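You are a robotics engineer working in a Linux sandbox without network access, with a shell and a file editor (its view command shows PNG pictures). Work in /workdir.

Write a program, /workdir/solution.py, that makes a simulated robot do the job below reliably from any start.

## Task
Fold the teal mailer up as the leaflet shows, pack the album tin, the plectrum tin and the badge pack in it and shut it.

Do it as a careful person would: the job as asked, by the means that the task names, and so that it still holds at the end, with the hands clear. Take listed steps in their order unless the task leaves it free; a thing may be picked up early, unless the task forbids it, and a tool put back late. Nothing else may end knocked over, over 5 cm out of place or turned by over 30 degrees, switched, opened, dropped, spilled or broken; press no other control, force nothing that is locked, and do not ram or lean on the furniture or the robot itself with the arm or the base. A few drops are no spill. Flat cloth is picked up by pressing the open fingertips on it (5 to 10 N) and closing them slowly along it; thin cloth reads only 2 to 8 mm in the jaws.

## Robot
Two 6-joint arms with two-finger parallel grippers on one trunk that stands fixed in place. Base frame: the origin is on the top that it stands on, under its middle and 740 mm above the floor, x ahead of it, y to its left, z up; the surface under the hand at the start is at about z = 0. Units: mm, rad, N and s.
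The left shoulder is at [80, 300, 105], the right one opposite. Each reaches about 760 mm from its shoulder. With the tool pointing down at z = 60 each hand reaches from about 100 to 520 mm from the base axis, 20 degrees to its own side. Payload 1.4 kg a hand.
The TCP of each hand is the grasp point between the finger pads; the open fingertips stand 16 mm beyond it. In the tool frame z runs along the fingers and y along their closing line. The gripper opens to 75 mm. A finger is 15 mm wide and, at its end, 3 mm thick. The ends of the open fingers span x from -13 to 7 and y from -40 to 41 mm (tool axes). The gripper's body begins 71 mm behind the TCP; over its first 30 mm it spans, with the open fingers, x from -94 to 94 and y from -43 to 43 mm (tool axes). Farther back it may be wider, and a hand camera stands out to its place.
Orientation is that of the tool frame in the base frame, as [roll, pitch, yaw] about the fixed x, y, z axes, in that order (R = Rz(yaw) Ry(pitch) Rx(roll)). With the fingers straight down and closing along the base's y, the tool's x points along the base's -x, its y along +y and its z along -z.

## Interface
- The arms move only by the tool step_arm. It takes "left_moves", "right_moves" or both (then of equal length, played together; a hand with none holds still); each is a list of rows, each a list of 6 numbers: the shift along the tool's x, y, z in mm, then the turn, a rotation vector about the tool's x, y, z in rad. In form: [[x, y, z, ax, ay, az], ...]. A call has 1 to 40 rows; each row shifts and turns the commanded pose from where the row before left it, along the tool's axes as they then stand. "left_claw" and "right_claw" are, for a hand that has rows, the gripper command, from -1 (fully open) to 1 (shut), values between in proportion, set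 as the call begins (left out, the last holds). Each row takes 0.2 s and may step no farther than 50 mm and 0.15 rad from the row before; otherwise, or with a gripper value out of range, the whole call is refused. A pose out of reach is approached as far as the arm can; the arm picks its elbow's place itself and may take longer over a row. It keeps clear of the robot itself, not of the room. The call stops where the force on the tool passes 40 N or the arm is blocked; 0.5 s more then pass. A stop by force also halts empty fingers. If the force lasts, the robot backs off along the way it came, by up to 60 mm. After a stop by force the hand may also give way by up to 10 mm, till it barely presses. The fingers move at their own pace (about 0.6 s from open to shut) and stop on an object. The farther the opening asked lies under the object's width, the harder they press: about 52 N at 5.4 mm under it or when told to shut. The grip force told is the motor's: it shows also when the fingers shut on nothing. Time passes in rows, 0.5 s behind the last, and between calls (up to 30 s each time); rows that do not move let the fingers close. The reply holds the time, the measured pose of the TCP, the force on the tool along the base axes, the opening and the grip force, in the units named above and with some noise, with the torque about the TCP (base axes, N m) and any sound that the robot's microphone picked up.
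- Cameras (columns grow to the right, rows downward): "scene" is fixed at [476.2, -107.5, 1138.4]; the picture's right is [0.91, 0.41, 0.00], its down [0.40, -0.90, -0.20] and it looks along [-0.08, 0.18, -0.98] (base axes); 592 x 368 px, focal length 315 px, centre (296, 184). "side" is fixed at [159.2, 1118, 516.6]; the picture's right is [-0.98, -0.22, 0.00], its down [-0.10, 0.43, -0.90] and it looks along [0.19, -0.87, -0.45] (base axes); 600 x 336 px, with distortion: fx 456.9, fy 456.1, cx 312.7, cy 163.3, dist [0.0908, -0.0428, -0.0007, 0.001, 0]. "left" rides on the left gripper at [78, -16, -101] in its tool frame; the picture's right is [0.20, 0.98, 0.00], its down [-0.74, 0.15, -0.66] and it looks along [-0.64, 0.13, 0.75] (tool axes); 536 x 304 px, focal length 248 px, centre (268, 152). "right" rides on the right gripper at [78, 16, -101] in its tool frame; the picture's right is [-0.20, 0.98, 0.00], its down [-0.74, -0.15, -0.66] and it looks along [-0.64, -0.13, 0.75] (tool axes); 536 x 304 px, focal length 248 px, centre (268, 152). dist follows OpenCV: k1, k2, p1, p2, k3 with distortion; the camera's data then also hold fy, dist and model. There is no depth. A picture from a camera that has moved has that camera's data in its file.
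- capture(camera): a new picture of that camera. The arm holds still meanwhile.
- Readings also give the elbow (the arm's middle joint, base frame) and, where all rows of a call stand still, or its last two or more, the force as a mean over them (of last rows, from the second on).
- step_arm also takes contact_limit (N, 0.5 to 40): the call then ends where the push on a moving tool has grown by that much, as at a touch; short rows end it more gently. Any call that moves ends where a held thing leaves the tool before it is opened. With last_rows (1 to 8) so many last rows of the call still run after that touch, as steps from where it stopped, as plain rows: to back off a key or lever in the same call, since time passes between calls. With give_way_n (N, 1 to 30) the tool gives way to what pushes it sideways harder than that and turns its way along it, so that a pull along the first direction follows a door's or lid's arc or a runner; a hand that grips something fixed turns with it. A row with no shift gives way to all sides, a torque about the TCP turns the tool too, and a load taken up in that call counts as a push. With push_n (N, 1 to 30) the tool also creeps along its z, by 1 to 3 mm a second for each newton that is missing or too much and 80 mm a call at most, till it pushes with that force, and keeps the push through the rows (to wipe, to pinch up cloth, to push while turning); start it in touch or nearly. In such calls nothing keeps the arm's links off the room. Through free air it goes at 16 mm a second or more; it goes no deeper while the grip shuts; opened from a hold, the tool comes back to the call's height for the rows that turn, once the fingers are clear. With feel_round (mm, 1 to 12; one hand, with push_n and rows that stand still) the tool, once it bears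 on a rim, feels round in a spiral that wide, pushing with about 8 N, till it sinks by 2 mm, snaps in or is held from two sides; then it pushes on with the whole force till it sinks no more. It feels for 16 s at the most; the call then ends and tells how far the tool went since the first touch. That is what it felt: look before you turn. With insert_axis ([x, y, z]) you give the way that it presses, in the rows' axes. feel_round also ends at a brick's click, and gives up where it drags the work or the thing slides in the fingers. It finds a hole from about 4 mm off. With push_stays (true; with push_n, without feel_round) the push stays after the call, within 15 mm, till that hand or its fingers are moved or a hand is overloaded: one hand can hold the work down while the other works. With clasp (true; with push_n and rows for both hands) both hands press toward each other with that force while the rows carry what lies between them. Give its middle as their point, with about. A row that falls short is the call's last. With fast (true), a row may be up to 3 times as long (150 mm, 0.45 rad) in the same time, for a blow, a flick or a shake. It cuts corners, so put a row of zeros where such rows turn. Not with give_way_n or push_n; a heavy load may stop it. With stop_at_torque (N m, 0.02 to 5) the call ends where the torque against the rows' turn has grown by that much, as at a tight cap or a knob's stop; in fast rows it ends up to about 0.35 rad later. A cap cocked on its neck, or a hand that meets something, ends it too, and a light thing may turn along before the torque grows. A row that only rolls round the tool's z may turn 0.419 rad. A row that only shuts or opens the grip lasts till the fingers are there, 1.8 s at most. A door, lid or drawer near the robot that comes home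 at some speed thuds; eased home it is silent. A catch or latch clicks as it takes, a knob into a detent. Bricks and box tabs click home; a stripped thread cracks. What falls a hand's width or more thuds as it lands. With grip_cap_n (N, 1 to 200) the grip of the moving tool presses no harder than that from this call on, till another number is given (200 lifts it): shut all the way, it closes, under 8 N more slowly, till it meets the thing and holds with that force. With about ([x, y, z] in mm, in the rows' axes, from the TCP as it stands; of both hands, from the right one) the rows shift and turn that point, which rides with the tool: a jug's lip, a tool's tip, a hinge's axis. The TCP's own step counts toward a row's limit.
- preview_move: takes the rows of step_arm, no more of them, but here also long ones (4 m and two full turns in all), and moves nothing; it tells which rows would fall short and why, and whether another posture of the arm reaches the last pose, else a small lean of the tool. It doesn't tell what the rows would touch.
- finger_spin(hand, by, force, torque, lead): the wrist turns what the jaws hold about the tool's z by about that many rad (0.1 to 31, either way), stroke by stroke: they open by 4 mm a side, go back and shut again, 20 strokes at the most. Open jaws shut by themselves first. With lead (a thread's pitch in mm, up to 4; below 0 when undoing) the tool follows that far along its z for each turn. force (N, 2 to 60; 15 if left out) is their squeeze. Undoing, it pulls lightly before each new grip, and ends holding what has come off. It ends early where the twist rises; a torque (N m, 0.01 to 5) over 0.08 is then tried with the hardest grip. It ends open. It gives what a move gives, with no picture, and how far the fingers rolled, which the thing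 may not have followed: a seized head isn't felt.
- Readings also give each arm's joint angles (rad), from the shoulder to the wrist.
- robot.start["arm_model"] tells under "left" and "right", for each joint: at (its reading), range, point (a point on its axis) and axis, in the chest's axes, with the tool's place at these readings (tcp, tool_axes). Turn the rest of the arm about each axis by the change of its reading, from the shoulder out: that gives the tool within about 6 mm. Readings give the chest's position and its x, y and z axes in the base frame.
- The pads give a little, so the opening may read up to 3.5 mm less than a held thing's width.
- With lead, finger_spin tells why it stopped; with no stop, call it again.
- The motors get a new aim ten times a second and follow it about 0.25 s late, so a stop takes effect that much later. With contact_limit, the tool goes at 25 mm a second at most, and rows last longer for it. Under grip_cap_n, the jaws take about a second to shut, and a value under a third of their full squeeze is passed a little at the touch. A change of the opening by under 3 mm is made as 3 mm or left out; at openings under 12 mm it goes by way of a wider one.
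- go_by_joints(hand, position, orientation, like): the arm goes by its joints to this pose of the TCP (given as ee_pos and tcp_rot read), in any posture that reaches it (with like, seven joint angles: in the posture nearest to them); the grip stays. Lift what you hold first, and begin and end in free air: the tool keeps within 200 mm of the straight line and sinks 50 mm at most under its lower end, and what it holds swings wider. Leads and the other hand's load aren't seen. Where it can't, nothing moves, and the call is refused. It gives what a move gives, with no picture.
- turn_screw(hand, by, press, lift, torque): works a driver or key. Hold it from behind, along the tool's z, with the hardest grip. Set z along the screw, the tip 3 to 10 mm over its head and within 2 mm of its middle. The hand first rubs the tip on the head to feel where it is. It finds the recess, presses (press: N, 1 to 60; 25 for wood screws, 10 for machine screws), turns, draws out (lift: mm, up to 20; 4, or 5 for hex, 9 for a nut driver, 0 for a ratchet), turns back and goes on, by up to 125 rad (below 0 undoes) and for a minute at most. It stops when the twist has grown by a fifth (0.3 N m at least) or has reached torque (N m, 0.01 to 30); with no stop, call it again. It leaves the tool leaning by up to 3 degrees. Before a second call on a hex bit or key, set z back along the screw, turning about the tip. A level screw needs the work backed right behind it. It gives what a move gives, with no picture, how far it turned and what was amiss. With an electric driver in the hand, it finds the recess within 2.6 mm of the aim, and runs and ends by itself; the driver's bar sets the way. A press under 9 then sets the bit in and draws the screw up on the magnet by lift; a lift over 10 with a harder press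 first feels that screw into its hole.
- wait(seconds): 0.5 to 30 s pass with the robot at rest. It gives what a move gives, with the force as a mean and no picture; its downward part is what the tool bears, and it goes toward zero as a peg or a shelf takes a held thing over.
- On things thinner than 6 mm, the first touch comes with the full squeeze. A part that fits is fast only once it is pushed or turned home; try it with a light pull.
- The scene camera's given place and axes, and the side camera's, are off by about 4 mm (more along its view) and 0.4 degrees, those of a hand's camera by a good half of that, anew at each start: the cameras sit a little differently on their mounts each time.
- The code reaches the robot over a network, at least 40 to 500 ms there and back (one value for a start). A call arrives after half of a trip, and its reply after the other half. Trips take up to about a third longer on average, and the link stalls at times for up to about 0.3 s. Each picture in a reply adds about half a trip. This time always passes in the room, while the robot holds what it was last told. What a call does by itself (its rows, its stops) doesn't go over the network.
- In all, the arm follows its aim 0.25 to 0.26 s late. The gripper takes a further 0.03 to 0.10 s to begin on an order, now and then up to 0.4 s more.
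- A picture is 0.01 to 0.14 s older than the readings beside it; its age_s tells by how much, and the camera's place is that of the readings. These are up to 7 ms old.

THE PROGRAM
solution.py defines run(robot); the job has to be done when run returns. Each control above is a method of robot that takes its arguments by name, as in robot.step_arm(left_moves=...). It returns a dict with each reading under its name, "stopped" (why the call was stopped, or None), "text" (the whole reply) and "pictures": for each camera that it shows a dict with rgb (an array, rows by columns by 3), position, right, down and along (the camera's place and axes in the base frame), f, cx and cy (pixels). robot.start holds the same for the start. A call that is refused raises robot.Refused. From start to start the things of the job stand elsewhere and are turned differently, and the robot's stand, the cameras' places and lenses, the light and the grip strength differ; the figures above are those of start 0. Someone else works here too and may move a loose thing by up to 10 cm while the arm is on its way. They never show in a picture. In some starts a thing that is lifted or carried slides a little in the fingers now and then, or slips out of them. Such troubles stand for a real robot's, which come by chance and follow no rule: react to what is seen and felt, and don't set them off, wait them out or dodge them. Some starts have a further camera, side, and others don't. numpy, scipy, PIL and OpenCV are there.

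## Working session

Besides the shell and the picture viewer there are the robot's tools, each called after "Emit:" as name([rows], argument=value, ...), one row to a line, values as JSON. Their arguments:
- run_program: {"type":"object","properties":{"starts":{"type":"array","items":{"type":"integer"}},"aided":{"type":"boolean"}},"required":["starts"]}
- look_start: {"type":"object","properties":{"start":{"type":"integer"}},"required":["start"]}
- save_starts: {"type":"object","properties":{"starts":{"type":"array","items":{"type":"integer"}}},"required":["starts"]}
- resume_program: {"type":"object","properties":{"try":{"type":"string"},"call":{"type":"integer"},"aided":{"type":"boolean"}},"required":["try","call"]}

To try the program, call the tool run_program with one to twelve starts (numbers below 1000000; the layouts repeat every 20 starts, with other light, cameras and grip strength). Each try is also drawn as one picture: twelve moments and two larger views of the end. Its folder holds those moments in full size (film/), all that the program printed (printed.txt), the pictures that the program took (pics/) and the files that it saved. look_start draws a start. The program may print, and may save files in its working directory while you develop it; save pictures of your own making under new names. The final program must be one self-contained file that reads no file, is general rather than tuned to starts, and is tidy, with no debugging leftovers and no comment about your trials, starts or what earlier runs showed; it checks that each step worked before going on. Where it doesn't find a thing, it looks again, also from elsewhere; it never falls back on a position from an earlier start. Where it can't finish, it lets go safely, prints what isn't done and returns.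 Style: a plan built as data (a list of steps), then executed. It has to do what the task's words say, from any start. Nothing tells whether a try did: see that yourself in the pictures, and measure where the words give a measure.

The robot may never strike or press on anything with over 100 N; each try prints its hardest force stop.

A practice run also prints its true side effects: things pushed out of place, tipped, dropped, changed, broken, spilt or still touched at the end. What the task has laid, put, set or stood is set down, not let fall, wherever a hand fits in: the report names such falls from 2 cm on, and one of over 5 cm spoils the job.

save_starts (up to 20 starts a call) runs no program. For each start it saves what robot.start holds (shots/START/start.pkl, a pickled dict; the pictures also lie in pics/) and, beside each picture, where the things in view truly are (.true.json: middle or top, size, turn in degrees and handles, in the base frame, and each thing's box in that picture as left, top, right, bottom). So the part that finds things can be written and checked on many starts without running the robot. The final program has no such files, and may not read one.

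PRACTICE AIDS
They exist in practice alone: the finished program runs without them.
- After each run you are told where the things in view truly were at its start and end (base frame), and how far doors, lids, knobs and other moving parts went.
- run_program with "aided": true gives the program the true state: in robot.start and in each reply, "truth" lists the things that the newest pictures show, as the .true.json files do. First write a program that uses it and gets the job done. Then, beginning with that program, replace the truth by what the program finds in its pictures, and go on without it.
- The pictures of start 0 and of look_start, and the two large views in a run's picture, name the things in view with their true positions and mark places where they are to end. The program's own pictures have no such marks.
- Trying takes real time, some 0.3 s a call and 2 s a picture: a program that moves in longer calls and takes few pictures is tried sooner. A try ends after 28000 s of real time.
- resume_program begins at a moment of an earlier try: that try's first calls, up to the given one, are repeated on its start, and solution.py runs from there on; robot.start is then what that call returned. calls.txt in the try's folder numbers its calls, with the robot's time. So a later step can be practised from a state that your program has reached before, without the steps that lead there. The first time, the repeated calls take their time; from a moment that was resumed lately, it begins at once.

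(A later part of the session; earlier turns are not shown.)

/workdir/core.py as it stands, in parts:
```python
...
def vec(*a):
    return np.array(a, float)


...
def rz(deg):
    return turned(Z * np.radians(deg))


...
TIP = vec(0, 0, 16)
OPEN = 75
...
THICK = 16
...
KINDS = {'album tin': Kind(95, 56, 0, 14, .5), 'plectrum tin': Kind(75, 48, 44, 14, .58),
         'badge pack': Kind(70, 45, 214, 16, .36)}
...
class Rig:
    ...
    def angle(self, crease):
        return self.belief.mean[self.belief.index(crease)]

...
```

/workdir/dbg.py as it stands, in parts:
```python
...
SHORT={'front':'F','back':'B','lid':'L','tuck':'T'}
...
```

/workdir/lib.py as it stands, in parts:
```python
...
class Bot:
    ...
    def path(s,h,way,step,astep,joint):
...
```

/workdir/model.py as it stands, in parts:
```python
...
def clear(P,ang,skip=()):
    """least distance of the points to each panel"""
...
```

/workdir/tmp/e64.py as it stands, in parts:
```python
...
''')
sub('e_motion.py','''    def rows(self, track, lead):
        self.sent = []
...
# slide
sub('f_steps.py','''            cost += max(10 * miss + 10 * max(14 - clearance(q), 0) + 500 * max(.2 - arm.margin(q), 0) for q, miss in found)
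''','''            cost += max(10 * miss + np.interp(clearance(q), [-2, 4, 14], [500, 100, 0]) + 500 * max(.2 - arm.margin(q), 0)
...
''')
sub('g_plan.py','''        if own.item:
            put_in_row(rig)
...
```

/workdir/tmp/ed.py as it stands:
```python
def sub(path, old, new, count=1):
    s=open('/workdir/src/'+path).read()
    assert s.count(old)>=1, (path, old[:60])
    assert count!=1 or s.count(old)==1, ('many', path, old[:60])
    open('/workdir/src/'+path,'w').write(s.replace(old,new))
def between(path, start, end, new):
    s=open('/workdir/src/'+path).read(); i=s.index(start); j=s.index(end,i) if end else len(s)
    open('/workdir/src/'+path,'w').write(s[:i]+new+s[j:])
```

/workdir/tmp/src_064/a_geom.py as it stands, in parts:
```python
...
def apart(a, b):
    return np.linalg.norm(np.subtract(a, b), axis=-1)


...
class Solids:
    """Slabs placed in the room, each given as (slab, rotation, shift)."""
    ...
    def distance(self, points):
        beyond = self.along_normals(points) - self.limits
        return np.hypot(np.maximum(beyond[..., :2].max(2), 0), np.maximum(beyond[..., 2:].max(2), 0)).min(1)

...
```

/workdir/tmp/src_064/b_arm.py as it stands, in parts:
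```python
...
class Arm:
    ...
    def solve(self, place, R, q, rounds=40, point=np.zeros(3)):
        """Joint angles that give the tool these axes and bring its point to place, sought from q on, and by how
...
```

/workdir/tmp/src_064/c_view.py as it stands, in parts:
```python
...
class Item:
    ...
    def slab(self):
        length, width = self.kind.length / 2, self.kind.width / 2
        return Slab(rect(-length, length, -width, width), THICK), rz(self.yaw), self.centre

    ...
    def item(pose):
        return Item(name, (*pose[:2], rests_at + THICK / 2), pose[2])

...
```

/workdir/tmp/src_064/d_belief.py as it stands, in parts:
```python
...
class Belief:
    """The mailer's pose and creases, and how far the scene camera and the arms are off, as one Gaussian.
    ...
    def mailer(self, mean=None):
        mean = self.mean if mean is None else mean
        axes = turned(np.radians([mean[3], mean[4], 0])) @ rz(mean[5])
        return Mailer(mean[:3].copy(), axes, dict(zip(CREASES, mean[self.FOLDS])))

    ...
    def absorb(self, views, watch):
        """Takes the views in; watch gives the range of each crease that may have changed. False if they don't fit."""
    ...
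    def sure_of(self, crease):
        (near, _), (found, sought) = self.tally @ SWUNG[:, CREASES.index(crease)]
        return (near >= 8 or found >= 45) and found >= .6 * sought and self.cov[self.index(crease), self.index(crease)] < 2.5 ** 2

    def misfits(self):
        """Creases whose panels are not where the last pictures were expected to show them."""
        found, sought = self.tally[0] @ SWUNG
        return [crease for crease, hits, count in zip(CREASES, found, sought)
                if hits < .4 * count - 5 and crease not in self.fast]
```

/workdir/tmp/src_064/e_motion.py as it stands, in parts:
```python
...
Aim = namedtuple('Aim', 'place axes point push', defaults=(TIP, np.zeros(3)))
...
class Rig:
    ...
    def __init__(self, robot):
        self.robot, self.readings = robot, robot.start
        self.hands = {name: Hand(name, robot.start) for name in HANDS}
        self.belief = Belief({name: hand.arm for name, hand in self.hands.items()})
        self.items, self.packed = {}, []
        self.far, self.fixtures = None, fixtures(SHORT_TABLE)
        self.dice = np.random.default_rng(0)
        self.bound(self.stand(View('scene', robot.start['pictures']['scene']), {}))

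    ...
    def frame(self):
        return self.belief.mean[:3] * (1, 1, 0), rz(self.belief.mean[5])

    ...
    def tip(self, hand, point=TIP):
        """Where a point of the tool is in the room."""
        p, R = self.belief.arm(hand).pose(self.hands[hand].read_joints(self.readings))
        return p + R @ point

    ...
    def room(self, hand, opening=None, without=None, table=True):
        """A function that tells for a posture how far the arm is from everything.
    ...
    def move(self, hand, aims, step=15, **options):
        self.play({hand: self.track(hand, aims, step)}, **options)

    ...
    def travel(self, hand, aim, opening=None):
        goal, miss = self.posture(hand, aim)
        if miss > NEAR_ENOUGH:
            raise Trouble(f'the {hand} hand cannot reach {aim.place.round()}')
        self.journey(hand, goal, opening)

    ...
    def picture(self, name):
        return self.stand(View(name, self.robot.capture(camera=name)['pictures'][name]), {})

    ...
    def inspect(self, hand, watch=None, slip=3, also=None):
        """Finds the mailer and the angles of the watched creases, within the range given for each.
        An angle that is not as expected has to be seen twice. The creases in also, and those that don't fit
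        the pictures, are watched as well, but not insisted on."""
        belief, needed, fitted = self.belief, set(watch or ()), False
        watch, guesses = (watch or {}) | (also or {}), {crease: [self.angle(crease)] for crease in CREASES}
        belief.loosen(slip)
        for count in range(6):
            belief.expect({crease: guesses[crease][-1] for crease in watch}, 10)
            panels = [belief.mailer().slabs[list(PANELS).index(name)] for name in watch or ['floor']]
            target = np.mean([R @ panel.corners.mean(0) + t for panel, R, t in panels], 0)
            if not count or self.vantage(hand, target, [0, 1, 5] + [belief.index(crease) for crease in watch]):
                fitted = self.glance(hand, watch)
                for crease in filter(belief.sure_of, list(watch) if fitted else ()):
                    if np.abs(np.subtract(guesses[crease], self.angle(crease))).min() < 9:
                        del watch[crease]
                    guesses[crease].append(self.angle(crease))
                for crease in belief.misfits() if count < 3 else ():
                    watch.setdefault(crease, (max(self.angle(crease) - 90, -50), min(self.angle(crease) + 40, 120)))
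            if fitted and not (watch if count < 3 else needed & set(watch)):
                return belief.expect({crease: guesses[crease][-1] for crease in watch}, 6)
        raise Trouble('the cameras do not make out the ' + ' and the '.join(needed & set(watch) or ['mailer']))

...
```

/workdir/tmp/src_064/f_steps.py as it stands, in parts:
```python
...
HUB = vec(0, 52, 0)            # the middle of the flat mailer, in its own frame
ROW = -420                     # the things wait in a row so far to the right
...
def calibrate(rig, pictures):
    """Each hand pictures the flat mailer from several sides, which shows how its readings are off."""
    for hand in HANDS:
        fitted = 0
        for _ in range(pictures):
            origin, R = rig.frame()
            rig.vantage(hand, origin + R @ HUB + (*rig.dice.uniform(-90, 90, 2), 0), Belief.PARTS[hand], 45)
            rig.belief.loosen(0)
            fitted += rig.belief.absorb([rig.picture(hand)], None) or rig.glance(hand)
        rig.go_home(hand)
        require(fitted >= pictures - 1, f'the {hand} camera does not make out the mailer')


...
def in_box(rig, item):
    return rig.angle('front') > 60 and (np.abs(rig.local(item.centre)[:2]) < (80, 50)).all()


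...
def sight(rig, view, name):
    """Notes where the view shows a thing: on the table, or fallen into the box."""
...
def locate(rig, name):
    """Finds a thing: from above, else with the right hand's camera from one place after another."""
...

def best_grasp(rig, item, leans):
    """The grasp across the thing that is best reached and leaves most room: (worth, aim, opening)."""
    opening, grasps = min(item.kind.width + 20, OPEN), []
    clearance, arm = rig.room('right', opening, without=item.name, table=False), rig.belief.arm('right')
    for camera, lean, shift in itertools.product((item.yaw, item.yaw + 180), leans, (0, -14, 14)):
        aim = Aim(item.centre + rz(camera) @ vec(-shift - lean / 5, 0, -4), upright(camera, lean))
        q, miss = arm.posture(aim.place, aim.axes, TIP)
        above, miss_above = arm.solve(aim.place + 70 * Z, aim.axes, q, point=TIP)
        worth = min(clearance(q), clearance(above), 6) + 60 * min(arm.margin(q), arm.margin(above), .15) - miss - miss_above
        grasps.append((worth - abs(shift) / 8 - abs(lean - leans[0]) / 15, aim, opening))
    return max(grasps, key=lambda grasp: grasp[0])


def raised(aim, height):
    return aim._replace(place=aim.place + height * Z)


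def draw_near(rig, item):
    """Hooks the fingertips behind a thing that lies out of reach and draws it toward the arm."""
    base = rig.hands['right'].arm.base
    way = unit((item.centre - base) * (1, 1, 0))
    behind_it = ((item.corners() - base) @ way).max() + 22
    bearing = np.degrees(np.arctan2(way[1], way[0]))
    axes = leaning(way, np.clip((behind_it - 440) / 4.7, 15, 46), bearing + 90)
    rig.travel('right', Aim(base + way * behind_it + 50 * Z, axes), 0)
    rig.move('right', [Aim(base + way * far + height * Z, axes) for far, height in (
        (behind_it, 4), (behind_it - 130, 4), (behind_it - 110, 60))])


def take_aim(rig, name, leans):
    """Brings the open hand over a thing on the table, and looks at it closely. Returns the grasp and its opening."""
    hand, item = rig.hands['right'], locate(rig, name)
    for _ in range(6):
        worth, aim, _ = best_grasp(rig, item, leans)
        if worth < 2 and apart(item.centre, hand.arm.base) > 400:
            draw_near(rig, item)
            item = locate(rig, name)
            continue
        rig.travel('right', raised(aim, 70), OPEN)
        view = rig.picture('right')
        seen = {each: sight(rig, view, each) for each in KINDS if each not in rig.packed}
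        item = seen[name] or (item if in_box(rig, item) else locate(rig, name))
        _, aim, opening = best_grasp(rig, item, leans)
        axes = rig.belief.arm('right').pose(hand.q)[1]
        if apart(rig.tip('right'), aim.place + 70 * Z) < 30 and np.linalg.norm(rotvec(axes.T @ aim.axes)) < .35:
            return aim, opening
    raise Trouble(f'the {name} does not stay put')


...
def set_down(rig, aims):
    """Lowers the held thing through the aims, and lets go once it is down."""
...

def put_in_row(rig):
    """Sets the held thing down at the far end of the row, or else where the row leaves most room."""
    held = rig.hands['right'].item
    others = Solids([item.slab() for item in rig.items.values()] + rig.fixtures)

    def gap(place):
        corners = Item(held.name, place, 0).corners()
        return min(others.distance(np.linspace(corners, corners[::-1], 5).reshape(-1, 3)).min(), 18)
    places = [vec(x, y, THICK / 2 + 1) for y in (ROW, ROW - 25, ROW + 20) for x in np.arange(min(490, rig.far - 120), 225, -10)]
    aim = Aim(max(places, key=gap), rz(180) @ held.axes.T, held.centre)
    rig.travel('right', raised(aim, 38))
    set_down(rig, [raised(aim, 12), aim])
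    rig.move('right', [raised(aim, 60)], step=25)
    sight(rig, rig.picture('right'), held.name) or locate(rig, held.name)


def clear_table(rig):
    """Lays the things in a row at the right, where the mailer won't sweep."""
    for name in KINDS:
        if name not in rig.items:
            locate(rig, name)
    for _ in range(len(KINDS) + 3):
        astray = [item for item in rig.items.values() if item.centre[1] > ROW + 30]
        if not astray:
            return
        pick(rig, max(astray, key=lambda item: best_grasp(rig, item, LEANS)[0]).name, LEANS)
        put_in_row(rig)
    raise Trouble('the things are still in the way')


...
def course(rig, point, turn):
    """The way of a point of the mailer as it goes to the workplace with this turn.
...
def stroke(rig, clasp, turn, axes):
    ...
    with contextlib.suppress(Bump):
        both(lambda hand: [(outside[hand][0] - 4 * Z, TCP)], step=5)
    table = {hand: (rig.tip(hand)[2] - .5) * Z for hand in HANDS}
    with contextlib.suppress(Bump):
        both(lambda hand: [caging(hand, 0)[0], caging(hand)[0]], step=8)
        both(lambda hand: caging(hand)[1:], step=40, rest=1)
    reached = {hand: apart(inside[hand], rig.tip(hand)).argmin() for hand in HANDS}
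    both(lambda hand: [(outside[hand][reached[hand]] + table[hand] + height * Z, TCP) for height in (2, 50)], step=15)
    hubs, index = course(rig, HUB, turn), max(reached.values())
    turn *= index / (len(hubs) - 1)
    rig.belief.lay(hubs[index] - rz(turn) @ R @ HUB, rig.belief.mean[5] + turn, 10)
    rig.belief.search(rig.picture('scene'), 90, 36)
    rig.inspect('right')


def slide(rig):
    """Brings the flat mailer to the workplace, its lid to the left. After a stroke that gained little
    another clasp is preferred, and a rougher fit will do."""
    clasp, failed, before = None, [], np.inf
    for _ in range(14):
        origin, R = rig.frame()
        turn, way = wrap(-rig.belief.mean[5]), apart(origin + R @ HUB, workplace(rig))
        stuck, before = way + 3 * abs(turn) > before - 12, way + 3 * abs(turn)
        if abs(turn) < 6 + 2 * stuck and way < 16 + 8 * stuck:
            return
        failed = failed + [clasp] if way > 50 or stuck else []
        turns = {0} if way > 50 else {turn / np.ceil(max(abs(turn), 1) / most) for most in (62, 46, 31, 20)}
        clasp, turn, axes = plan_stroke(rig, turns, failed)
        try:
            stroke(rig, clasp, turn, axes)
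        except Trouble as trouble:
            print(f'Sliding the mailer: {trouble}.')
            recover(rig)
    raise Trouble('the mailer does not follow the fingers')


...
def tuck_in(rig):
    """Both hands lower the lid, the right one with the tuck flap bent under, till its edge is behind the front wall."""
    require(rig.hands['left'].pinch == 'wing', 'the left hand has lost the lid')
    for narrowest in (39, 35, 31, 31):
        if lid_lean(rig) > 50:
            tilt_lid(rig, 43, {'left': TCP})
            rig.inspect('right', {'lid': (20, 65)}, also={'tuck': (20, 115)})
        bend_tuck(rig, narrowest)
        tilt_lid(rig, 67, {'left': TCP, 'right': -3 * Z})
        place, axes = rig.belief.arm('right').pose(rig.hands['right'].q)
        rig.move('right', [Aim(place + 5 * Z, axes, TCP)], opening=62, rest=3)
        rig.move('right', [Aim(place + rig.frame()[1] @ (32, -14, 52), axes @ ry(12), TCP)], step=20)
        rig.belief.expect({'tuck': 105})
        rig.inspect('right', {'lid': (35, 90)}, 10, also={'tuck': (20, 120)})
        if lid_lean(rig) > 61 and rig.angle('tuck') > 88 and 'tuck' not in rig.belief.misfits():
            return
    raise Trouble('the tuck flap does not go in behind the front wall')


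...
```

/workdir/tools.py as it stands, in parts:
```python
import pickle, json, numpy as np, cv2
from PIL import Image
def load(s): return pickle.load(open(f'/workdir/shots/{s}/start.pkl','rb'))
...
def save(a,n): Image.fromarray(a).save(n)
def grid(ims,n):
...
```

```bash
cd /workdir; W=190 ./L 064_start50 413 453; echo; W=190 ./L 064_start59 $(grep '## shut' runs/064_start59/log.txt | cut -d' ' -f1) 999
```

```text
413   LOOK right d[-4,-1,-0.1] rWg:89/88(23,23/29)
413 ## tuck the flap in t=708 F=90 B=91 L=41 T=18 lFE=90 lBE=90 lWg=172 lO=90 lW=81 lI=98 rFE=90 rBE=90 rWg=88 rO=90 rW=80 rI=100 @322,-26,1,-89 12:50
414 bend_tuck>travel  r[26,-12,230] e[1,0,-2] F[0,0,2] w75.1/0 
415 bend_tuck  r[32,-19,131] e[7,7,0] F[3,-4,3] L=44 T=76 @331,-22,0,-86
416 bend_tuck  r[30,-18,133] e[5,1,6] F[1,-3,4] w71.4/2 
417 bend_tuck  r[27,-15,129] e[2,1,5] F[0,2,6] w61.0/2 T=88
418 bend_tuck  r[27,-12,126] e[2,1,5] F[1,1,3] w53.3/4 T=102 @329,-23,0,-87
419 bend_tuck  r[27,-8,126] e[2,1,6] F[2,0,2] w45.5/3 T=114 stopped in row 2 (right hand): the held thing left the tool; the commanded pose is now the measured one
420 bend_tuck  r[27,-9,124] e[2,0,4] F[3,-1,7] w45.1/2 
421 bend_tuck  r[27,-5,123] e[2,1,5] F[0,1,6] w39.2/2 T=124
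422 tilt_lid  l[-60,12,90] e[-2,2,-5] F[0,1,0] r[26,-18,90] e[1,0,2] F[-1,2,4] L=68
423 tuck_in  r[26,-17,93] e[1,1,1] F[1,0,-3] w62.2/0 T=112
424 tuck_in  r[61,-32,136] e[1,-1,-2] F[0,1,-4] T=104
426   LOOK right d[-2,0,-0.1] L:84/68(28,71/71) T:106/104(1,23/23?)
428    CALL go_by_joints right
430   LOOK right d[-2,0,-0.1] L:83/68(34,84/100) T:117/104(5,30/31?)
433   LOOK right d[-2,0,-0.1] L:84/68 T:109/104(4,12/15?)
436   LOOK right d[-2,0,-0.1] L:83/68 T:106/104(15,30/31?)
436 ## shut the lid t=739 F=89 B=91 L=68 T=104 lFE=90 lBE=90 lWg=172 lO=90 lW=81 lI=98 rFE=90 rBE=90 rWg=89 rO=90 rW=80 rI=100 @330,-22,0,-87 12:51
437 travel  r[45,-31,116] e[0,-1,1] F[-1,4,2] w0.0/39 
438 shut_lid  r[31,-3,99] e[-15,29,22] F[0,4,7] 
439 shut_lid  l[-56,4,94] e[-3,2,-5] F[-1,0,-1] w23.7/0 L=72 @328,-21,0,-87
440 shut_lid  l[-112,0,90] e[0,-6,-10] F[4,1,-3] lWg=142 @306,8,0,-97
442 shut_lid  r[44,-30,74] e[-1,2,-2] F[0,3,16] L=91 T=88 @314,11,0,-109
443 shut_lid  r[140,-20,148] e[0,0,-2] F[-1,-4,-4] 
445   MISFIT right d[14,-33,21.9] L:86/91(9,15/67?) ~B ~L
445   LOOK right d[-1,1,-0.4] L:90/91(0,0/0?)
448   LOOK right d[-1,1,-0.5] L:91/91(0,22/22?)
451   LOOK right d[-1,1,-0.5] L:88/91(25,44/54)
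451 ## take the hands away t=766 F=89 B=91 L=91 T=88 lFE=90 lBE=90 lWg=103 lO=90 lW=81 lI=98 rFE=90 rBE=90 rWg=89 rO=90 rW=79 rI=100 @314,11,0,-109 12:52
453 ## END t=774 cpu=56 F=89 B=91 L=91 T=88 lFE=90 lBE=90 lWg=103 lO=90 lW=81 lI=98 rFE=90 rBE=90 rWg=89 rO=90 rW=79 rI=100 @314,11,0,-109

545   LOOK right d[-11,-3,-1.0] L:65/67(41,72/76) T:106/105(32,32/34)
545 ## shut the lid t=930 F=89 B=91 L=67 T=105 lFE=90 lBE=90 lWg=172 lO=90 lW=81 lI=99 rFE=90 rBE=90 rWg=89 rO=90 rW=81 rI=98 @358,-16,0,-85 12:57
546 travel  r[46,-7,140] e[1,2,-2] F[0,2,0] w0.0/38 
547 shut_lid  r[48,-17,107] e[3,6,1] F[2,-1,2] 
548 shut_lid  l[-60,2,92] e[-4,1,-7] F[0,-1,-4] w24.3/1 lWg=156
549 shut_lid  l[-116,6,102] e[-1,1,3] F[1,4,-3] lWg=103
551 shut_lid  r[52,-33,71] e[7,-3,-6] F[2,0,18] L=91 T=88 @354,-19,0,-86
552 shut_lid  r[142,-19,147] e[2,1,-3] F[-2,-4,-4] 
554   LOOK right d[-9,-2,-0.7] L:89/91(18,76/76?)
557   LOOK right d[-9,-2,-0.9] L:87/91(0,58/72?) ~B ~L
560   LOOK right d[-10,-2,-0.9] B:93/91(31,89/105) L:89/91(9,67/83?)
563   LOOK right d[-10,-2,-0.9] L:89/91(8,48/49?)
566   LOOK right d[-10,-2,-0.9] L:91/91(0,35/35?)
569   LOOK right d[-10,-2,-0.9] L:86/91(71,99/99)
569 ## take the hands away t=973 F=89 B=91 L=91 T=88 lFE=90 lBE=90 lWg=103 lO=90 lW=81 lI=99 rFE=90 rBE=90 rWg=89 rO=90 rW=81 rI=98 @354,-19,0,-86 12:59
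571 ## END t=980 cpu=63 F=89 B=91 L=91 T=88 lFE=90 lBE=90 lWg=103 lO=90 lW=81 lI=99 rFE=90 rBE=90 rWg=89 rO=90 rW=81 rI=98 @354,-19,0,-86
```

```bash
cd /workdir; W=170 ./L 064_start59 480 545 | grep -E 'LOOK|##|@|!!' | cut -c1-170; ./V 064_start50 426 430
```

```text
484   LOOK right d[-10,-2,-1.0]
486 set_down>grip  r[3,8,22] e[3,1,-1] F[2,-1,2] w60.0/0  @337,-18,0,-91
487 ## pack the badge pack t=815 F=89 B=89 T=17 lFE=90 lBE=90 lO=90 lW=80 lI=99 rFE=90 rBE=90 rO=90 rW=81 rI=98 @338,-18,0,-91 12:53
489   LOOK right d[-12,-2,-0.1]
501   LOOK right d[-12,-2,-0.3]
504 ## fold the left wing t=853 F=89 B=89 L=-2 T=17 lFE=90 lBE=90 lO=90 lW=80 lI=99 rFE=90 rBE=90 rO=90 rW=81 rI=98 @338,-17,0,-91 12:54
507   LOOK right d[-12,-3,-0.4]
509 pinch_front>grip  r[49,-57,44] e[2,2,-2] F[1,2,3] w2.4/57 F=90 @341,-17,0,-91
512   LOOK left d[-13,-1,-0.9]
515 let_go>grip  r[50,-57,44] e[1,3,-1] F[1,0,1] w49.1/0  @343,-19,0,-90
516 ## fold the right wing t=875 F=90 B=89 T=17 lFE=90 lBE=90 lWg=172 lO=90 lW=81 lI=99 rFE=90 rBE=90 rO=90 rW=81 rI=98 @344,-19,0,-89 12:55
519   LOOK right d[-13,-2,-0.9]
521 fold_right_wing  l[-60,25,115] e[-2,-4,-3] F[-3,2,3] r[80,1,92] e[7,7,-2] F[2,5,1] L=37 rWg=105 @349,-19,0,-87
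524   LOOK right d[-13,-2,-0.7] L:41/42(68,127/132) T:18/17(42,71/71) rWg:91/88(12,12/12?)
527   LOOK right d[-13,-2,-0.8] rWg:89/88(29,29/32)
527 ## tuck the flap in t=897 F=90 B=90 L=42 T=17 lFE=90 lBE=90 lWg=172 lO=90 lW=81 lI=99 rFE=90 rBE=90 rWg=88 rO=90 rW=81 rI=98 @349,-20,1,-87 12:56
529 bend_tuck  r[32,-19,129] e[7,8,-1] F[2,-6,2] L=44 T=75 @360,-15,0,-84
533 bend_tuck  r[26,-9,124] e[1,2,4] F[1,0,4] w45.7/2 T=112 @358,-16,0,-85
539   LOOK right d[-10,-3,-0.9] L:71/67(41,72/82?) T:105/105(4,4/8?)
542   LOOK right d[-11,-3,-1.0] L:52/67(32,63/69?) T:108/105(3,3/6?)
545   LOOK right d[-11,-3,-1.0] L:65/67(41,72/76) T:106/105(32,32/34)
545 ## shut the lid t=930 F=89 B=91 L=67 T=105 lFE=90 lBE=90 lWg=172 lO=90 lW=81 lI=99 rFE=90 rBE=90 rWg=89 rO=90 rW=81 rI=98 @358,-16,0,-85 12:57
```

View /workdir/tmp/v.png

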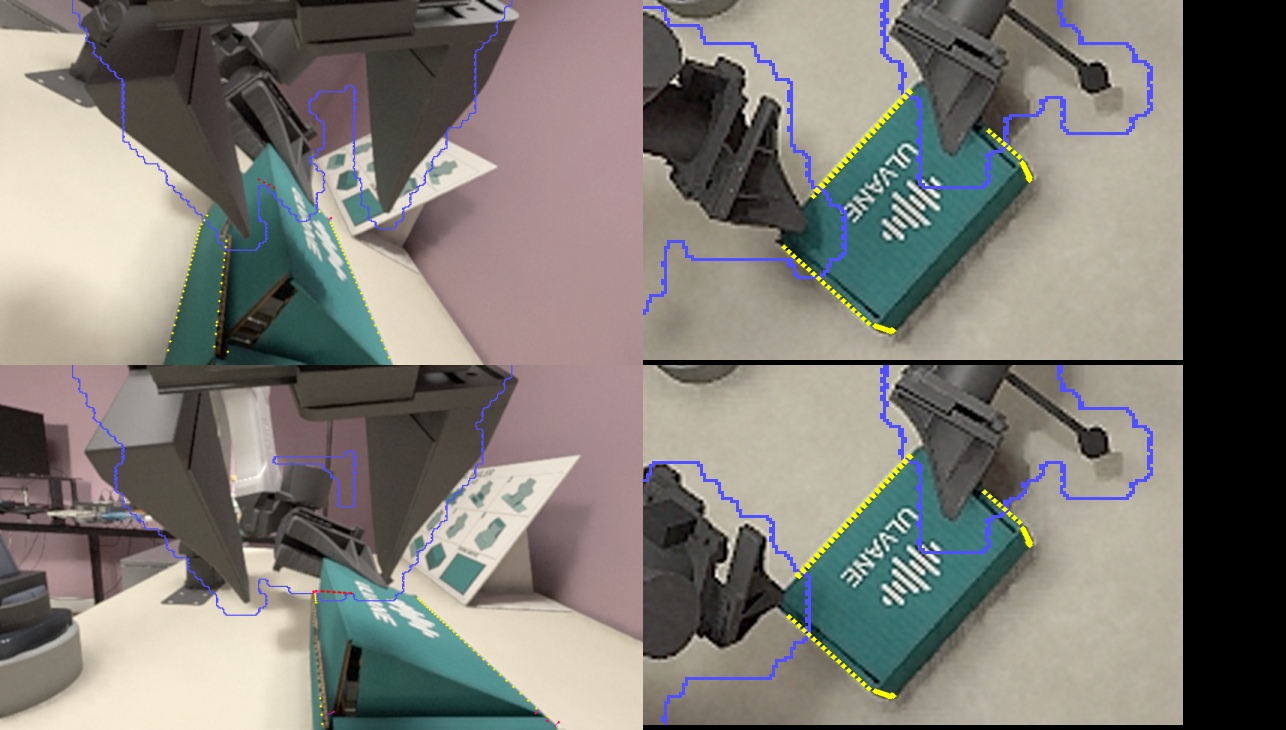

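```bash
cd /workdir; grep LOOK runs/064_start59/log.txt | awk '{print $1":"$4}' | awk 'NR%6==0' | tr '\n' ' '; echo; W=150 ./L 064_start59 378 400;  W=150 ./L 064_start59 478 488; W=170 ./L 064_start57 $(grep '## tuck' runs/064_start57/log.txt | cut -d' ' -f1) 999 | head -40
```

```text
14:d[-7,-1,-0.6] 78:d[-11,-2,-0.9] 111:d[-12,-1,-1.5] 135:d[-12,-2,-1.2] 150:d[-13,-2,-1.3] 193:d[-14,-3,-0.6] 216:d[-14,-1,-0.5] 248:d[-11,-2,-0.9] 270:d[-12,-2,-1.1] 295:d[-13,-3,-0.8] 313:d[-12,-1,-0.5] 352:d[-11,-2,-0.8] 394:d[-8,-2,-1.0] 501:d[-12,-2,-0.3] 539:d[-10,-3,-0.9] 563:d[-10,-2,-0.9] 
379   LOOK left d[-9,-2,-1.5]
380 let_go>grip  r[50,-63,43] e[2,0,-3] F[2,-1,-1] w49.0/0  @330,-18,0,-90
381 let_go  r[49,-62,103] e[1,1,-2] F[1,-2,-4] 
381 ## pack the album tin t=689 F=89 B=88 T=19 lFE=90 lBE=90 lO=90 lW=80 lI=99 rFE=90 rBE=90 rO=90 rW=81 rI=98 @330,-18,0,-90 12:50
383   LOOK right d[-7,-2,-1.2]
385 take_aim>travel  r[403,72,71] e[2,0,-3] F[-1,-1,0] w75.0/0 
388 pick  r[403,70,4] e[2,0,0] F[0,-1,5] w75.0/0 
389 pick>grip  r[403,71,4] e[2,1,0] F[0,-1,3] w55.3/57 
390 pick  r[402,69,42] e[1,-1,-4] F[-1,0,-3] 
390    TIGHT right {'other': -51, 'tuck': 25} [290. -20. 130.]
392 approach>travel  r[3,-23,114] e[3,3,-2] F[1,0,1] 
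394   LOOK right d[-8,-2,-1.0]
395 set_down  r[2,8,7] e[2,1,1] F[-2,-1,2]  @332,-18,1,-90
396 set_down>grip  r[2,8,5] e[2,0,-2] F[2,-2,1] w68.3/0 
397 pack  r[2,-33,112] e[2,1,-4] F[1,0,-4]  @335,-18,0,-90
397 ## pack the plectrum tin t=724 F=89 B=89 T=18 lFE=90 lBE=90 lO=90 lW=80 lI=99 rFE=90 rBE=90 rO=90 rW=81 rI=98 @335,-18,0,-90 12:51
399   LOOK right d[-11,-2,-1.0]
479 pick  r[400,-37,4] e[2,0,0] F[-2,-2,4] w67.8/0 
480 pick>grip  r[402,-36,4] e[3,0,0] F[-1,0,4] w46.9/56 
481 pick  r[399,-37,43] e[1,-1,-3] F[0,0,-3] 
482 approach>travel  r[3,-26,114] e[3,2,-2] F[-4,0,1] 
484   LOOK right d[-10,-2,-1.0]
485 set_down  r[3,8,22] e[3,1,-1] F[-1,-2,3] 
486 set_down>grip  r[3,8,22] e[3,1,-1] F[2,-1,2] w60.0/0  @337,-18,0,-91
487 pack  r[3,-32,112] e[2,3,-4] F[2,2,-2] T=17
487 ## pack the badge pack t=815 F=89 B=89 T=17 lFE=90 lBE=90 lO=90 lW=80 lI=99 rFE=90 rBE=90 rO=90 rW=81 rI=98 @338,-18,0,-91 12:53
499   LOOK right d[1,0,-0.4] rWg:90/88(28,28/28)
499 ## tuck the flap in t=807 F=90 B=91 L=41 T=16 lFE=90 lBE=90 lWg=172 lO=90 lW=81 lI=98 rFE=90 rBE=90 rWg=88 rO=90 rW=81 rI=99 @317,-29,2,-86 12:53
500 bend_tuck>travel  r[26,-11,233] e[1,1,1] F[1,1,0] w74.9/0 
501 bend_tuck  r[30,-19,129] e[5,7,-1] F[2,-6,0] L=44 T=77 @325,-23,0,-84
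502 bend_tuck  r[29,-19,131] e[4,1,4] F[1,-4,3] w71.4/2 T=75
503 bend_tuck  r[26,-17,129] e[1,0,5] F[0,3,5] w61.2/2 T=86
504 bend_tuck  r[26,-14,126] e[1,0,4] F[0,-1,3] w53.9/3 T=98
505 bend_tuck  r[25,-10,125] e[0,0,6] F[1,0,1] w46.5/2 T=109 stopped in row 2 (right hand): the held thing left the tool; the commanded pose is now the measured one
506 bend_tuck  r[26,-10,124] e[1,0,4] F[1,1,8] w46.2/2 
507 bend_tuck  r[26,-6,123] e[1,1,4] F[0,3,5] w37.8/3 T=124 @323,-23,0,-84
508 tilt_lid  l[-67,14,88] e[-5,3,-7] F[-1,1,4] r[25,-20,90] e[0,0,3] F[0,2,6] L=68
509 tuck_in  r[26,-18,93] e[1,1,0] F[1,0,-3] w61.9/0 T=111 @325,-22,0,-84
510 tuck_in  r[61,-33,137] e[1,-1,-1] F[3,0,-3] T=105
512   LOOK right d[5,2,-0.6] L:91/68(46,100/100?) T:86/105(19,19/19)
514    CALL go_by_joints right
516   LOOK right d[5,1,-0.4] L:96/68(19,100/101?) T:121/105(0,27/27?)
519   LOOK right d[4,1,-0.4] L:66/68(45,76/86) T:88/105(15,15/23)
520 tilt_lid  l[-61,18,110] e[-7,2,-8] F[1,0,0] L=42 T=69
522   LOOK right d[4,1,-0.5] L:41/42(37,79/84) T:70/69(31,33/35)
525   LOOK right d[3,1,-0.3] T:70/69(46,63/76)
526 bend_tuck>travel  r[26,-12,230] e[1,0,-2] F[-1,-2,-2] w74.5/0 
527 bend_tuck  r[30,-20,121] e[5,9,-8] F[0,-4,-2] T=94
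528 bend_tuck  r[29,-19,123] e[4,3,-3] F[0,0,3] w71.0/1 
529 bend_tuck  r[27,-18,122] e[2,2,-1] F[0,3,4] w61.2/1 T=105
530 bend_tuck  r[28,-16,119] e[3,0,-1] F[0,4,4] w53.5/2 T=116 @323,-23,0,-84
531 bend_tuck  r[27,-12,119] e[2,0,0] F[1,3,4] w43.8/2 T=128
532 bend_tuck  r[28,-8,119] e[3,1,1] F[1,2,4] w34.3/3 T=141 @321,-23,0,-85
533 tilt_lid  l[-59,4,91] e[-4,1,-7] F[-2,2,1] r[28,-21,89] e[3,0,2] F[0,2,4] L=66
534 tuck_in  r[28,-23,90] e[2,-2,-2] F[0,1,-2] w62.6/0 T=117 @326,-22,0,-83
535 tuck_in  r[60,-34,139] e[0,0,1] F[2,0,-4] T=105
537   LOOK right d[4,1,-0.8] L:65/66(37,68/78) T:96/105(7,7/17?)
540   LOOK right d[3,2,-0.8] T:111/105(17,17/25)
540 ## shut the lid t=872 F=89 B=91 L=66 T=105 lFE=90 lBE=90 lWg=172 lO=90 lW=81 lI=98 rFE=90 rBE=90 rWg=89 rO=90 rW=81 rI=99 @326,-23,0,-83 12:56
541 travel  r[44,-7,144] e[-1,1,1] F[-2,3,0] w0.0/42 
542 shut_lid  r[46,-17,110] e[1,5,1] F[0,4,3] 
543 shut_lid  l[-61,5,91] e[-7,2,-11] F[0,-2,-2] w24.1/1 lWg=152
544 shut_lid  l[-119,8,99] e[-5,1,-3] F[1,6,-2] lWg=103
546 shut_lid  r[51,-31,72] e[6,-2,-5] F[0,1,18] L=91 T=88 @322,-25,0,-84
547 shut_lid  r[140,-20,149] e[0,0,-1] F[-2,-5,-4] 
549   LOOK right d[5,2,-0.3] L:85/91(48,106/107)
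```

```bash
cd /workdir; cat dbg.py | head -50; ls tmp/*.py | tr '\n' ' '; cat tmp/ed.py; nproc
```

```text
from core import *
import pickle
from tools import up,grid,save,gam
np.set_printoptions(precision=1,suppress=True,linewidth=170)
NAME={'front':'front wall','back':'back wall','lid':'lid','tuck':'tuck flap'}
SHORT={'front':'F','back':'B','lid':'L','tuck':'T'}
for h in HANDS:
    for a,b,c in (('front ear','front ear','FE'),('back ear','back ear','BE'),('wing','lid wing','Wg'),('outer','outer wall','O'),('top','wall top','W'),('inner','inner wall','I')): NAME[h+' '+a]=h+' '+b; SHORT[h+' '+a]=h[0]+c
def true_mailer(truth,old=None):
    T={t['name']:t for t in truth}; ang=dict(old.angles) if old else {k:0. for k in CREASES}
    ang.update({k:T['teal mailer '+v]['now'] for k,v in NAME.items() if 'teal mailer '+v in T})
    if 'teal mailer' not in T: return old.folded(ang) if old else None
    m=T['teal mailer']; return Mailer(vec(*m['centre'][:2],m['centre'][2]-2),rz(m['yaw']),ang)
def overlay(v,m,k=2):
    E=Edges(v,m); off=E.offsets(6)
    im=up(gam(v.rgb),k).copy(); v.evidence(v.teal>0); edge=cv2.morphologyEx(v.covered.astype('u1'),cv2.MORPH_GRADIENT,np.ones((2,2)))
    im[cv2.resize(edge,None,fx=k,fy=k,interpolation=0)>0]=(80,80,255)
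    for p,a,o in zip(E.pixels,E.across,off):
        q=lambda x:tuple((((x+.5)*k-.5)*4).round().astype(int))
        cv2.circle(im,q(p),3*k,(255,0,0) if abs(o)>2 else (255,255,0),-1,16,2)
        if np.isfinite(o) and abs(o)>2: cv2.line(im,q(p),q(p+a*o),(255,0,255),1,16,2)
    return im if v.name=='scene' else im[::-1,::-1].copy()
tmp/a1.py tmp/a2.py tmp/a3.py tmp/a4.py tmp/a5.py tmp/cal1.py tmp/cal2.py tmp/cal3.py tmp/cal4.py tmp/cal5.py tmp/chk.py tmp/clasp.py tmp/d.py tmp/dp.py tmp/dry.py tmp/dry2.py tmp/e1.py tmp/e2.py tmp/e3.py tmp/e4.py tmp/e5.py tmp/e6.py tmp/e64.py tmp/ear.py tmp/ed.py tmp/fake.py tmp/fing.py tmp/fitk.py tmp/fr.py tmp/hv.py tmp/lay.py tmp/m1.py tmp/ops_047.py tmp/q45.py tmp/reach2.py tmp/rect.py tmp/rolls.py tmp/sp.py tmp/spall.py tmp/st.py tmp/t.py tmp/t1.py tmp/t2.py tmp/t26.py tmp/t_slide.py tmp/t_slide2.py tmp/top.py tmp/tw.py tmp/tw2.py def sub(path, old, new, count=1):
    s=open('/workdir/src/'+path).read()
    assert s.count(old)>=1, (path, old[:60])
    assert count!=1 or s.count(old)==1, ('many', path, old[:60])
    open('/workdir/src/'+path,'w').write(s.replace(old,new))
def between(path, start, end, new):
    s=open('/workdir/src/'+path).read(); i=s.index(start); j=s.index(end,i) if end else len(s)
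    open('/workdir/src/'+path,'w').write(s[:i]+new+s[j:])
2
```

```bash
cd /workdir/tmp; cat > e65.py <<'E'
from ed import *
# stroke: the hub's course is laid out with the fingers'
sub('f_steps.py',"""    origin, R = rig.frame()
    outside, inside = (""","""    (origin, R), hubs = rig.frame(), course(rig, HUB, turn)
    outside, inside = (""")
sub('f_steps.py',"""    hubs, index = course(rig, HUB, turn), max(reached.values())
    turn *= index / (len(hubs) - 1)
""","""    index = max(reached.values())
    turn *= index / (len(hubs) - 1)
""")
# hover so that the camera sees all of the thing
sub('f_steps.py',"""def best_grasp(rig, item, leans):""","""def raised(aim, height):
    return aim._replace(place=aim.place + height * Z)


def hovering(aim):
    \"\"\"Drawn back from a grasp along the fingers, to where the hand's camera has all of the thing in view.\"\"\"
    return aim._replace(place=aim.place + 8 * aim.axes[:, 0] + 70 * aim.axes[:, 2] / aim.axes[2, 2])


def best_grasp(rig, item, leans):""")
sub('f_steps.py',"""def raised(aim, height):
    return aim._replace(place=aim.place + height * Z)


def draw_near""","""def draw_near""")
sub('f_steps.py',"arm.solve(aim.place + 70 * Z, aim.axes, q, point=TIP)","arm.solve(hovering(aim).place, aim.axes, q, point=TIP)")
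sub('f_steps.py',"""    for _ in range(6):
        worth, aim, _ = best_grasp""","""    for count in range(6):
        worth, aim, _ = best_grasp""")
sub('f_steps.py',"rig.travel('right', raised(aim, 70), OPEN)","rig.travel('right', hovering(aim), OPEN)")
sub('f_steps.py',"(item if in_box(rig, item) else locate(rig, name))","(item if count % 2 or in_box(rig, item) else locate(rig, name))")
sub('f_steps.py',"apart(rig.tip('right'), aim.place + 70 * Z) < 30","apart(rig.tip('right'), hovering(aim).place) < 30")
between('f_steps.py',"def put_in_row(rig):","def clear_table",'''def put_in_row(rig):
    """Sets the held thing down at the far end of the row, or else where the row leaves it and the fingers most room."""
    held, view = rig.hands['right'].item, rig.picture('scene')
    for name in list(rig.items):
        sight(rig, view, name)
    kind, others = KINDS[held.name], Solids([item.slab() for item in rig.items.values()] + rig.fixtures)
    spread = [(x * kind.length, y * kind.width, 0) for x in np.linspace(-.5, .5, 9) for y in np.linspace(-.5, .5, 5)]
    spread += [(x, side * (kind.width / 2 + 6), 0) for x in (-14, 0, 14) for side in (-1, 1)]

    def gap(place):
        return min(others.distance(place + spread).min(), 18, *(apart(place, each) / 5 for each in rig.blocked))
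    places = [vec(x, y, THICK / 2 + 1) for y in (ROW, ROW - 25, ROW + 20) for x in np.arange(min(490, rig.far - 120), 225, -10)]
    aim = Aim(max(places, key=gap), rz(180) @ held.axes.T, held.centre)
    rig.blocked.append(aim.place)
    rig.travel('right', raised(aim, 38))
    set_down(rig, [raised(aim, 12), aim])
    rig.blocked.clear()
    rig.move('right', [raised(aim, 30), hovering(aim)], step=25)
    sight(rig, rig.picture('right'), held.name) or locate(rig, held.name)


''')
sub('e_motion.py',"        self.items, self.packed = {}, []\n","        self.items, self.packed = {}, []\n        self.blocked = []                 # places where the held thing could not be set down\n")
sub('f_steps.py',"{'lid': (35, 90)}, 10, also","{'lid': (40, 72)}, 10, also")
sub('g_plan.py',"except Trouble as trouble:\n            print(f'Trying","except Exception as trouble:\n            print(f'Trying")
E
python e65.py; cd ..; python build.py; cat > tmp/lidtest.py <<'E'
import sys,glob; sys.path.insert(0,'/workdir')
import os; os.environ['OMP_NUM_THREADS']='1'
from dbg import *
import importlib.machinery as M
V=M.SourceFileLoader('V','/workdir/V').load_module()
for f in sorted(glob.glob('/workdir/runs/064_*/looks/*.pkl'),key=lambda f:(f.split('/')[3],int(f.split('/')[-1][:-4]))):
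    d=pickle.load(open(f,'rb'))
    if not d['watch'] or 'lid' not in d['watch'] or d['true'].angles['lid']<55: continue
    B=Belief(d['arms']); B.mean,B.cov=d['pre'][0].copy(),d['pre'][1].copy(); w=dict(d['watch'])
    if w['lid']==(35,90): w['lid']=(40,72)
    old=B.mailer(d['post']).angles; ok=B.absorb(V.views(d),w); m=B.mailer().angles; t=d['true'].angles
    print(f.split('/')[3][-2:],f.split('/')[-1][:-4],ok,' | '.join(f"{SHORT[k]} true {t[k]:.0f} old {old[k]:.0f} new {m[k]:.0f}{'' if B.sure_of(k) else '?'}" for k in w if k in('lid','tuck')),B.misfits())
E
time python tmp/lidtest.py
```

```text
44 531 True L true 68 old 69 new 69 | T true 105 old 93 new 93 []
44 546 True L true 91 old 86 new 86 []
47 491 True L true 68 old 69 new 69? | T true 104 old 108 new 108? []
47 494 True L true 68 old 65 new 65 | T true 104 old 106 new 106 []
47 503 True L true 91 old 85 new 85 []
50 426 True L true 68 old 84 new 70 | T true 104 old 106 new 107? []
50 430 True L true 68 old 83 new 69 | T true 104 old 117 new 110? []
50 445 True L true 91 old 90 new 90? []
50 448 True L true 91 old 91 new 91? []
50 451 True L true 91 old 88 new 88 []
52 424 True L true 67 old 88 new 67 | T true 105 old 105 new 109 []
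52 428 True L true 67 old 87 new 66 | T true 105 old 106 new 97 []
52 431 True L true 67 old 66 new 66 | T true 105 old 122 new 122? []
52 444 True L true 91 old 86 new 86 []
54 491 True L true 67 old 71 new 66? | T true 105 old 108 new 112 []
54 494 True L true 67 old 67 new 67 | T true 105 old 119 new 119? []
54 506 True L true 91 old 86 new 86 []
55 460 True L true 68 old 65 new 65 | T true 105 old 92 new 92 []
55 473 True L true 91 old 86 new 86 []
56 426 True L true 68 old 68 new 68 | T true 105 old 94 new 94? []
56 429 True L true 68 old 66 new 66 | T true 105 old 95 new 95 []
56 441 True L true 91 old 85 new 85 []
57 512 True L true 68 old 91 new 67 | T true 105 old 86 new 109? []
57 516 True L true 68 old 96 new 66 | T true 105 old 121 new 109 []
57 519 True L true 68 old 66 new 66 | T true 105 old 88 new 88 []
57 537 True L true 66 old 65 new 65 | T true 105 old 96 new 96? []
57 549 True L true 91 old 85 new 85 []
58 514 True L true 68 old 65 new 65 | T true 105 old 92 new 92 []
58 526 True L true 91 old 86 new 86 []
59 539 True L true 67 old 71 new 68? | T true 105 old 105 new 108? []
59 542 True L true 67 old 52 new 52? | T true 105 old 108 new 108? []
59 545 True L true 67 old 65 new 65 | T true 105 old 106 new 106 []
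59 554 True L true 91 old 89 new 89? []
59 557 True L true 91 old 87 new 87? ['back', 'lid']
59 560 True L true 91 old 89 new 89? []
59 563 True L true 91 old 89 new 89? []
59 566 True L true 91 old 91 new 91? []
59 569 True L true 91 old 86 new 86 []
real	0m23.556s
user	0m23.068s
sys	0m0.304s
```

```bash
cd /workdir/tmp; python - <<'E'
from ed import *
sub('f_steps.py',"rig.angle('tuck') > 88","rig.angle('tuck') > 84")
E
cd ..; python build.py; awk 'length>120' core.py | wc -l; awk 'length>126{print FILENAME":"FNR": "length}' src/*.py; python -m pyflakes core.py 2>&1 | head; (time python tmp/fake.py "" 14) 2>&1 | tail -12 | cut -c1-200
```

```text
21
src/d_belief.py:174: 130
src/e_motion.py:161: 134
src/e_motion.py:241: 130
src/f_steps.py:195: 128
src/f_steps.py:317: 131
src/f_steps.py:430: 130
src/f_steps.py:597: 133
src/f_steps.py:615: 129
src/f_steps.py:717: 127
python3.13: No module named pyflakes

398 

real	0m23.081s
user	0m23.004s
sys	0m0.055s
```

```bash
cd /workdir; awk 'length>120{print FILENAME":"FNR": "$0}' src/*.py; tail -5 /tmp/dry/log.txt | cut -c1-200; grep -c '!!' /tmp/dry/log.txt; grep -E 'take_aim|pick|put_in' /tmp/dry/log.txt | head -20 | cut -c1-120
```

```text
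src/c_view.py:107:     scores = [np.percentile(row[both], 25) if both.sum() > 18 else 0 for row, both in zip(change, shown[6:] & shown[:-6])]
src/d_belief.py:11:     ARM = np.r_[np.radians([1.5] * 3 + [2] * 3), 5, 3, 2, np.radians([.5, .8, .1]), 1.6, 1.6, 1.8, np.radians([.25] * 3)]
src/d_belief.py:174:         return (near >= 8 or found >= 45) and found >= .6 * sought and self.cov[self.index(crease), self.index(crease)] < 2.5 ** 2
src/e_motion.py:153:         solids = Solids([slab for slab in self.belief.mailer().slabs if table or slab[1][2, 2] < .99] + items + self.fixtures)
src/e_motion.py:161:                 between = min(between, (cdist(self.hands[hand].arm.balls(q, own)[0], told) - radii[:, None] - other_radii).min() - 12)
src/e_motion.py:162:             return min((solids.distance(centres) - radii).min(), (centres[:, 2] - radii).min() if table else np.inf, between,
src/e_motion.py:241:         return min(arm.solve(aim.place, aim.axes, self.hands[hand].q, 15, aim.point), arm.posture(aim.place, aim.axes, aim.point),
src/f_steps.py:103:         worth = min(clearance(q), clearance(above), 6) + 60 * min(arm.margin(q), arm.margin(above), .15) - miss - miss_above
src/f_steps.py:195:     places = [vec(x, y, THICK / 2 + 1) for y in (ROW, ROW - 25, ROW + 20) for x in np.arange(min(490, rig.far - 120), 225, -10)]
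src/f_steps.py:275:             cost += max(10 * miss + np.interp(clearance(q), [-2, 4, 14], [500, 100, 0]) + 500 * max(.2 - arm.margin(q), 0)
src/f_steps.py:310:         rig.move_both({hand: [Aim(place, axes[hand], TIP, push) for place, push in aims(hand)] for hand in HANDS}, **options)
src/f_steps.py:317:         return [(place, squeeze * gap + 3 * step / max(np.linalg.norm(step), 4) - (4 + 2.5 * max(gap @ unit(place - base), 0)) * Z)
src/f_steps.py:430:         rig.move('right', [behind(rig, 'front', -25, axes, *press) for press in ((150, 58, 10), (160, 58, force))], 6, lead=False)
src/f_steps.py:463:         rig.inspect('left', {'back': (0, 108)}, also={'lid': (-15, 100)} | {f'{hand} back ear': (-55, 10) for hand in HANDS})
src/f_steps.py:477:         return (x, -59 - radius * cs(angle)[0], 1.5 + radius * cs(angle)[1]), rx(90 - angle) @ upright(camera, forward), TCP
src/f_steps.py:597:         return (side * x, -12, z), ry(side * tilt) @ upright(-90, forward), (0, side * opening / 2, 16), (side * push[0], 0, push[1])
src/f_steps.py:615:     go([pose(*over(angle), tilt, OPEN, 28, -2 * np.array(cs(angle))) for angle, tilt in ((30, 38), (50, 28), (70, 18), (90, 8))])
src/f_steps.py:653:     latched = {f'{hand} outer': 90, f'{hand} top': 80, f'{hand} inner': 99, f'{hand} front ear': 90, f'{hand} back ear': 90}
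src/f_steps.py:717:     rig.move_both({'left': [handle(45)], 'right': [last._replace(place=last.place + rig.frame()[1] @ (70, -10, 25))]}, step=20)
src/f_steps.py:729:         tracks[hand] = rig.track(hand, [Aim(pivot.place + T @ (place - pivot.place), T @ axes, TCP, push) for T in turns], 30)
src/f_steps.py:794:         rig.move('right', [on_top(*each) for each in ((max(lean, 78), 5), (88, 6), (90, 11), (90, force))], step=8, rest=1)
394 shut_lid  r[140,-20,150] e[-0,-0,0] F[0,-1,-1] 
396 ## take the hands away t=596  13:05
397 go_home>travel  l[-463,-55,150] e[-0,-0,0] F[1,0,1] w75.0/0 
398 go_home>travel  r[423,-55,150] e[0,0,0] F[0,-1,-1] w75.0/0 
398 ## END t=600 cpu=23 
0
19 pick>take_aim>travel  r[-206,475,72] e[-0,-0,-0] F[1,0,-1] w75.0/0 
21 pick  r[-214,500,4] e[0,-0,0] F[1,0,-1] w68.0/0 
22 pick>grip  r[-214,500,4] e[0,-0,0] F[1,0,-1] w48.0/0 
23 pick  r[-214,500,46] e[-0,-0,0] F[1,0,-1] 
25 put_in_row>travel  r[-355,527,43] e[-0,-0,-0] F[1,0,-1] 
26 put_in_row>set_down  r[-355,527,5] e[0,-0,0] F[1,0,-1] 
27 put_in_row>set_down>grip  r[-355,527,5] e[0,-0,0] F[1,0,-1] w60.0/0 
28 put_in_row  r[-329,529,73] e[0,0,0] F[1,0,-1] 
31 pick>take_aim>travel  r[-164,296,72] e[0,0,-0] F[1,0,-1] w75.0/0 
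33 pick  r[-190,296,4] e[-0,-0,0] F[1,0,-1] w65.0/0 
34 pick>grip  r[-190,296,4] e[-0,-0,0] F[1,0,-1] w45.0/0 
35 pick  r[-190,296,46] e[0,0,-0] F[1,0,-1] 
37 put_in_row>travel  r[-256,536,43] e[-0,-0,0] F[1,0,-1] 
38 put_in_row>set_down  r[-256,536,5] e[-0,-0,0] F[1,0,-1] 
39 put_in_row>set_down>grip  r[-256,536,5] e[-0,-0,0] F[1,0,-1] w57.0/0 
40 put_in_row  r[-229,538,73] e[0,0,0] F[1,0,-1] 
43 pick>take_aim>travel  r[-84,419,74] e[0,-0,0] F[1,0,-1] w75.0/0 
45 pick  r[-95,417,4] e[-0,0,0] F[1,0,-1] w75.0/0 
46 pick>grip  r[-95,417,4] e[-0,0,0] F[1,0,-1] w56.0/0 
47 pick  r[-95,417,46] e[0,0,0] F[1,0,-1] 
```

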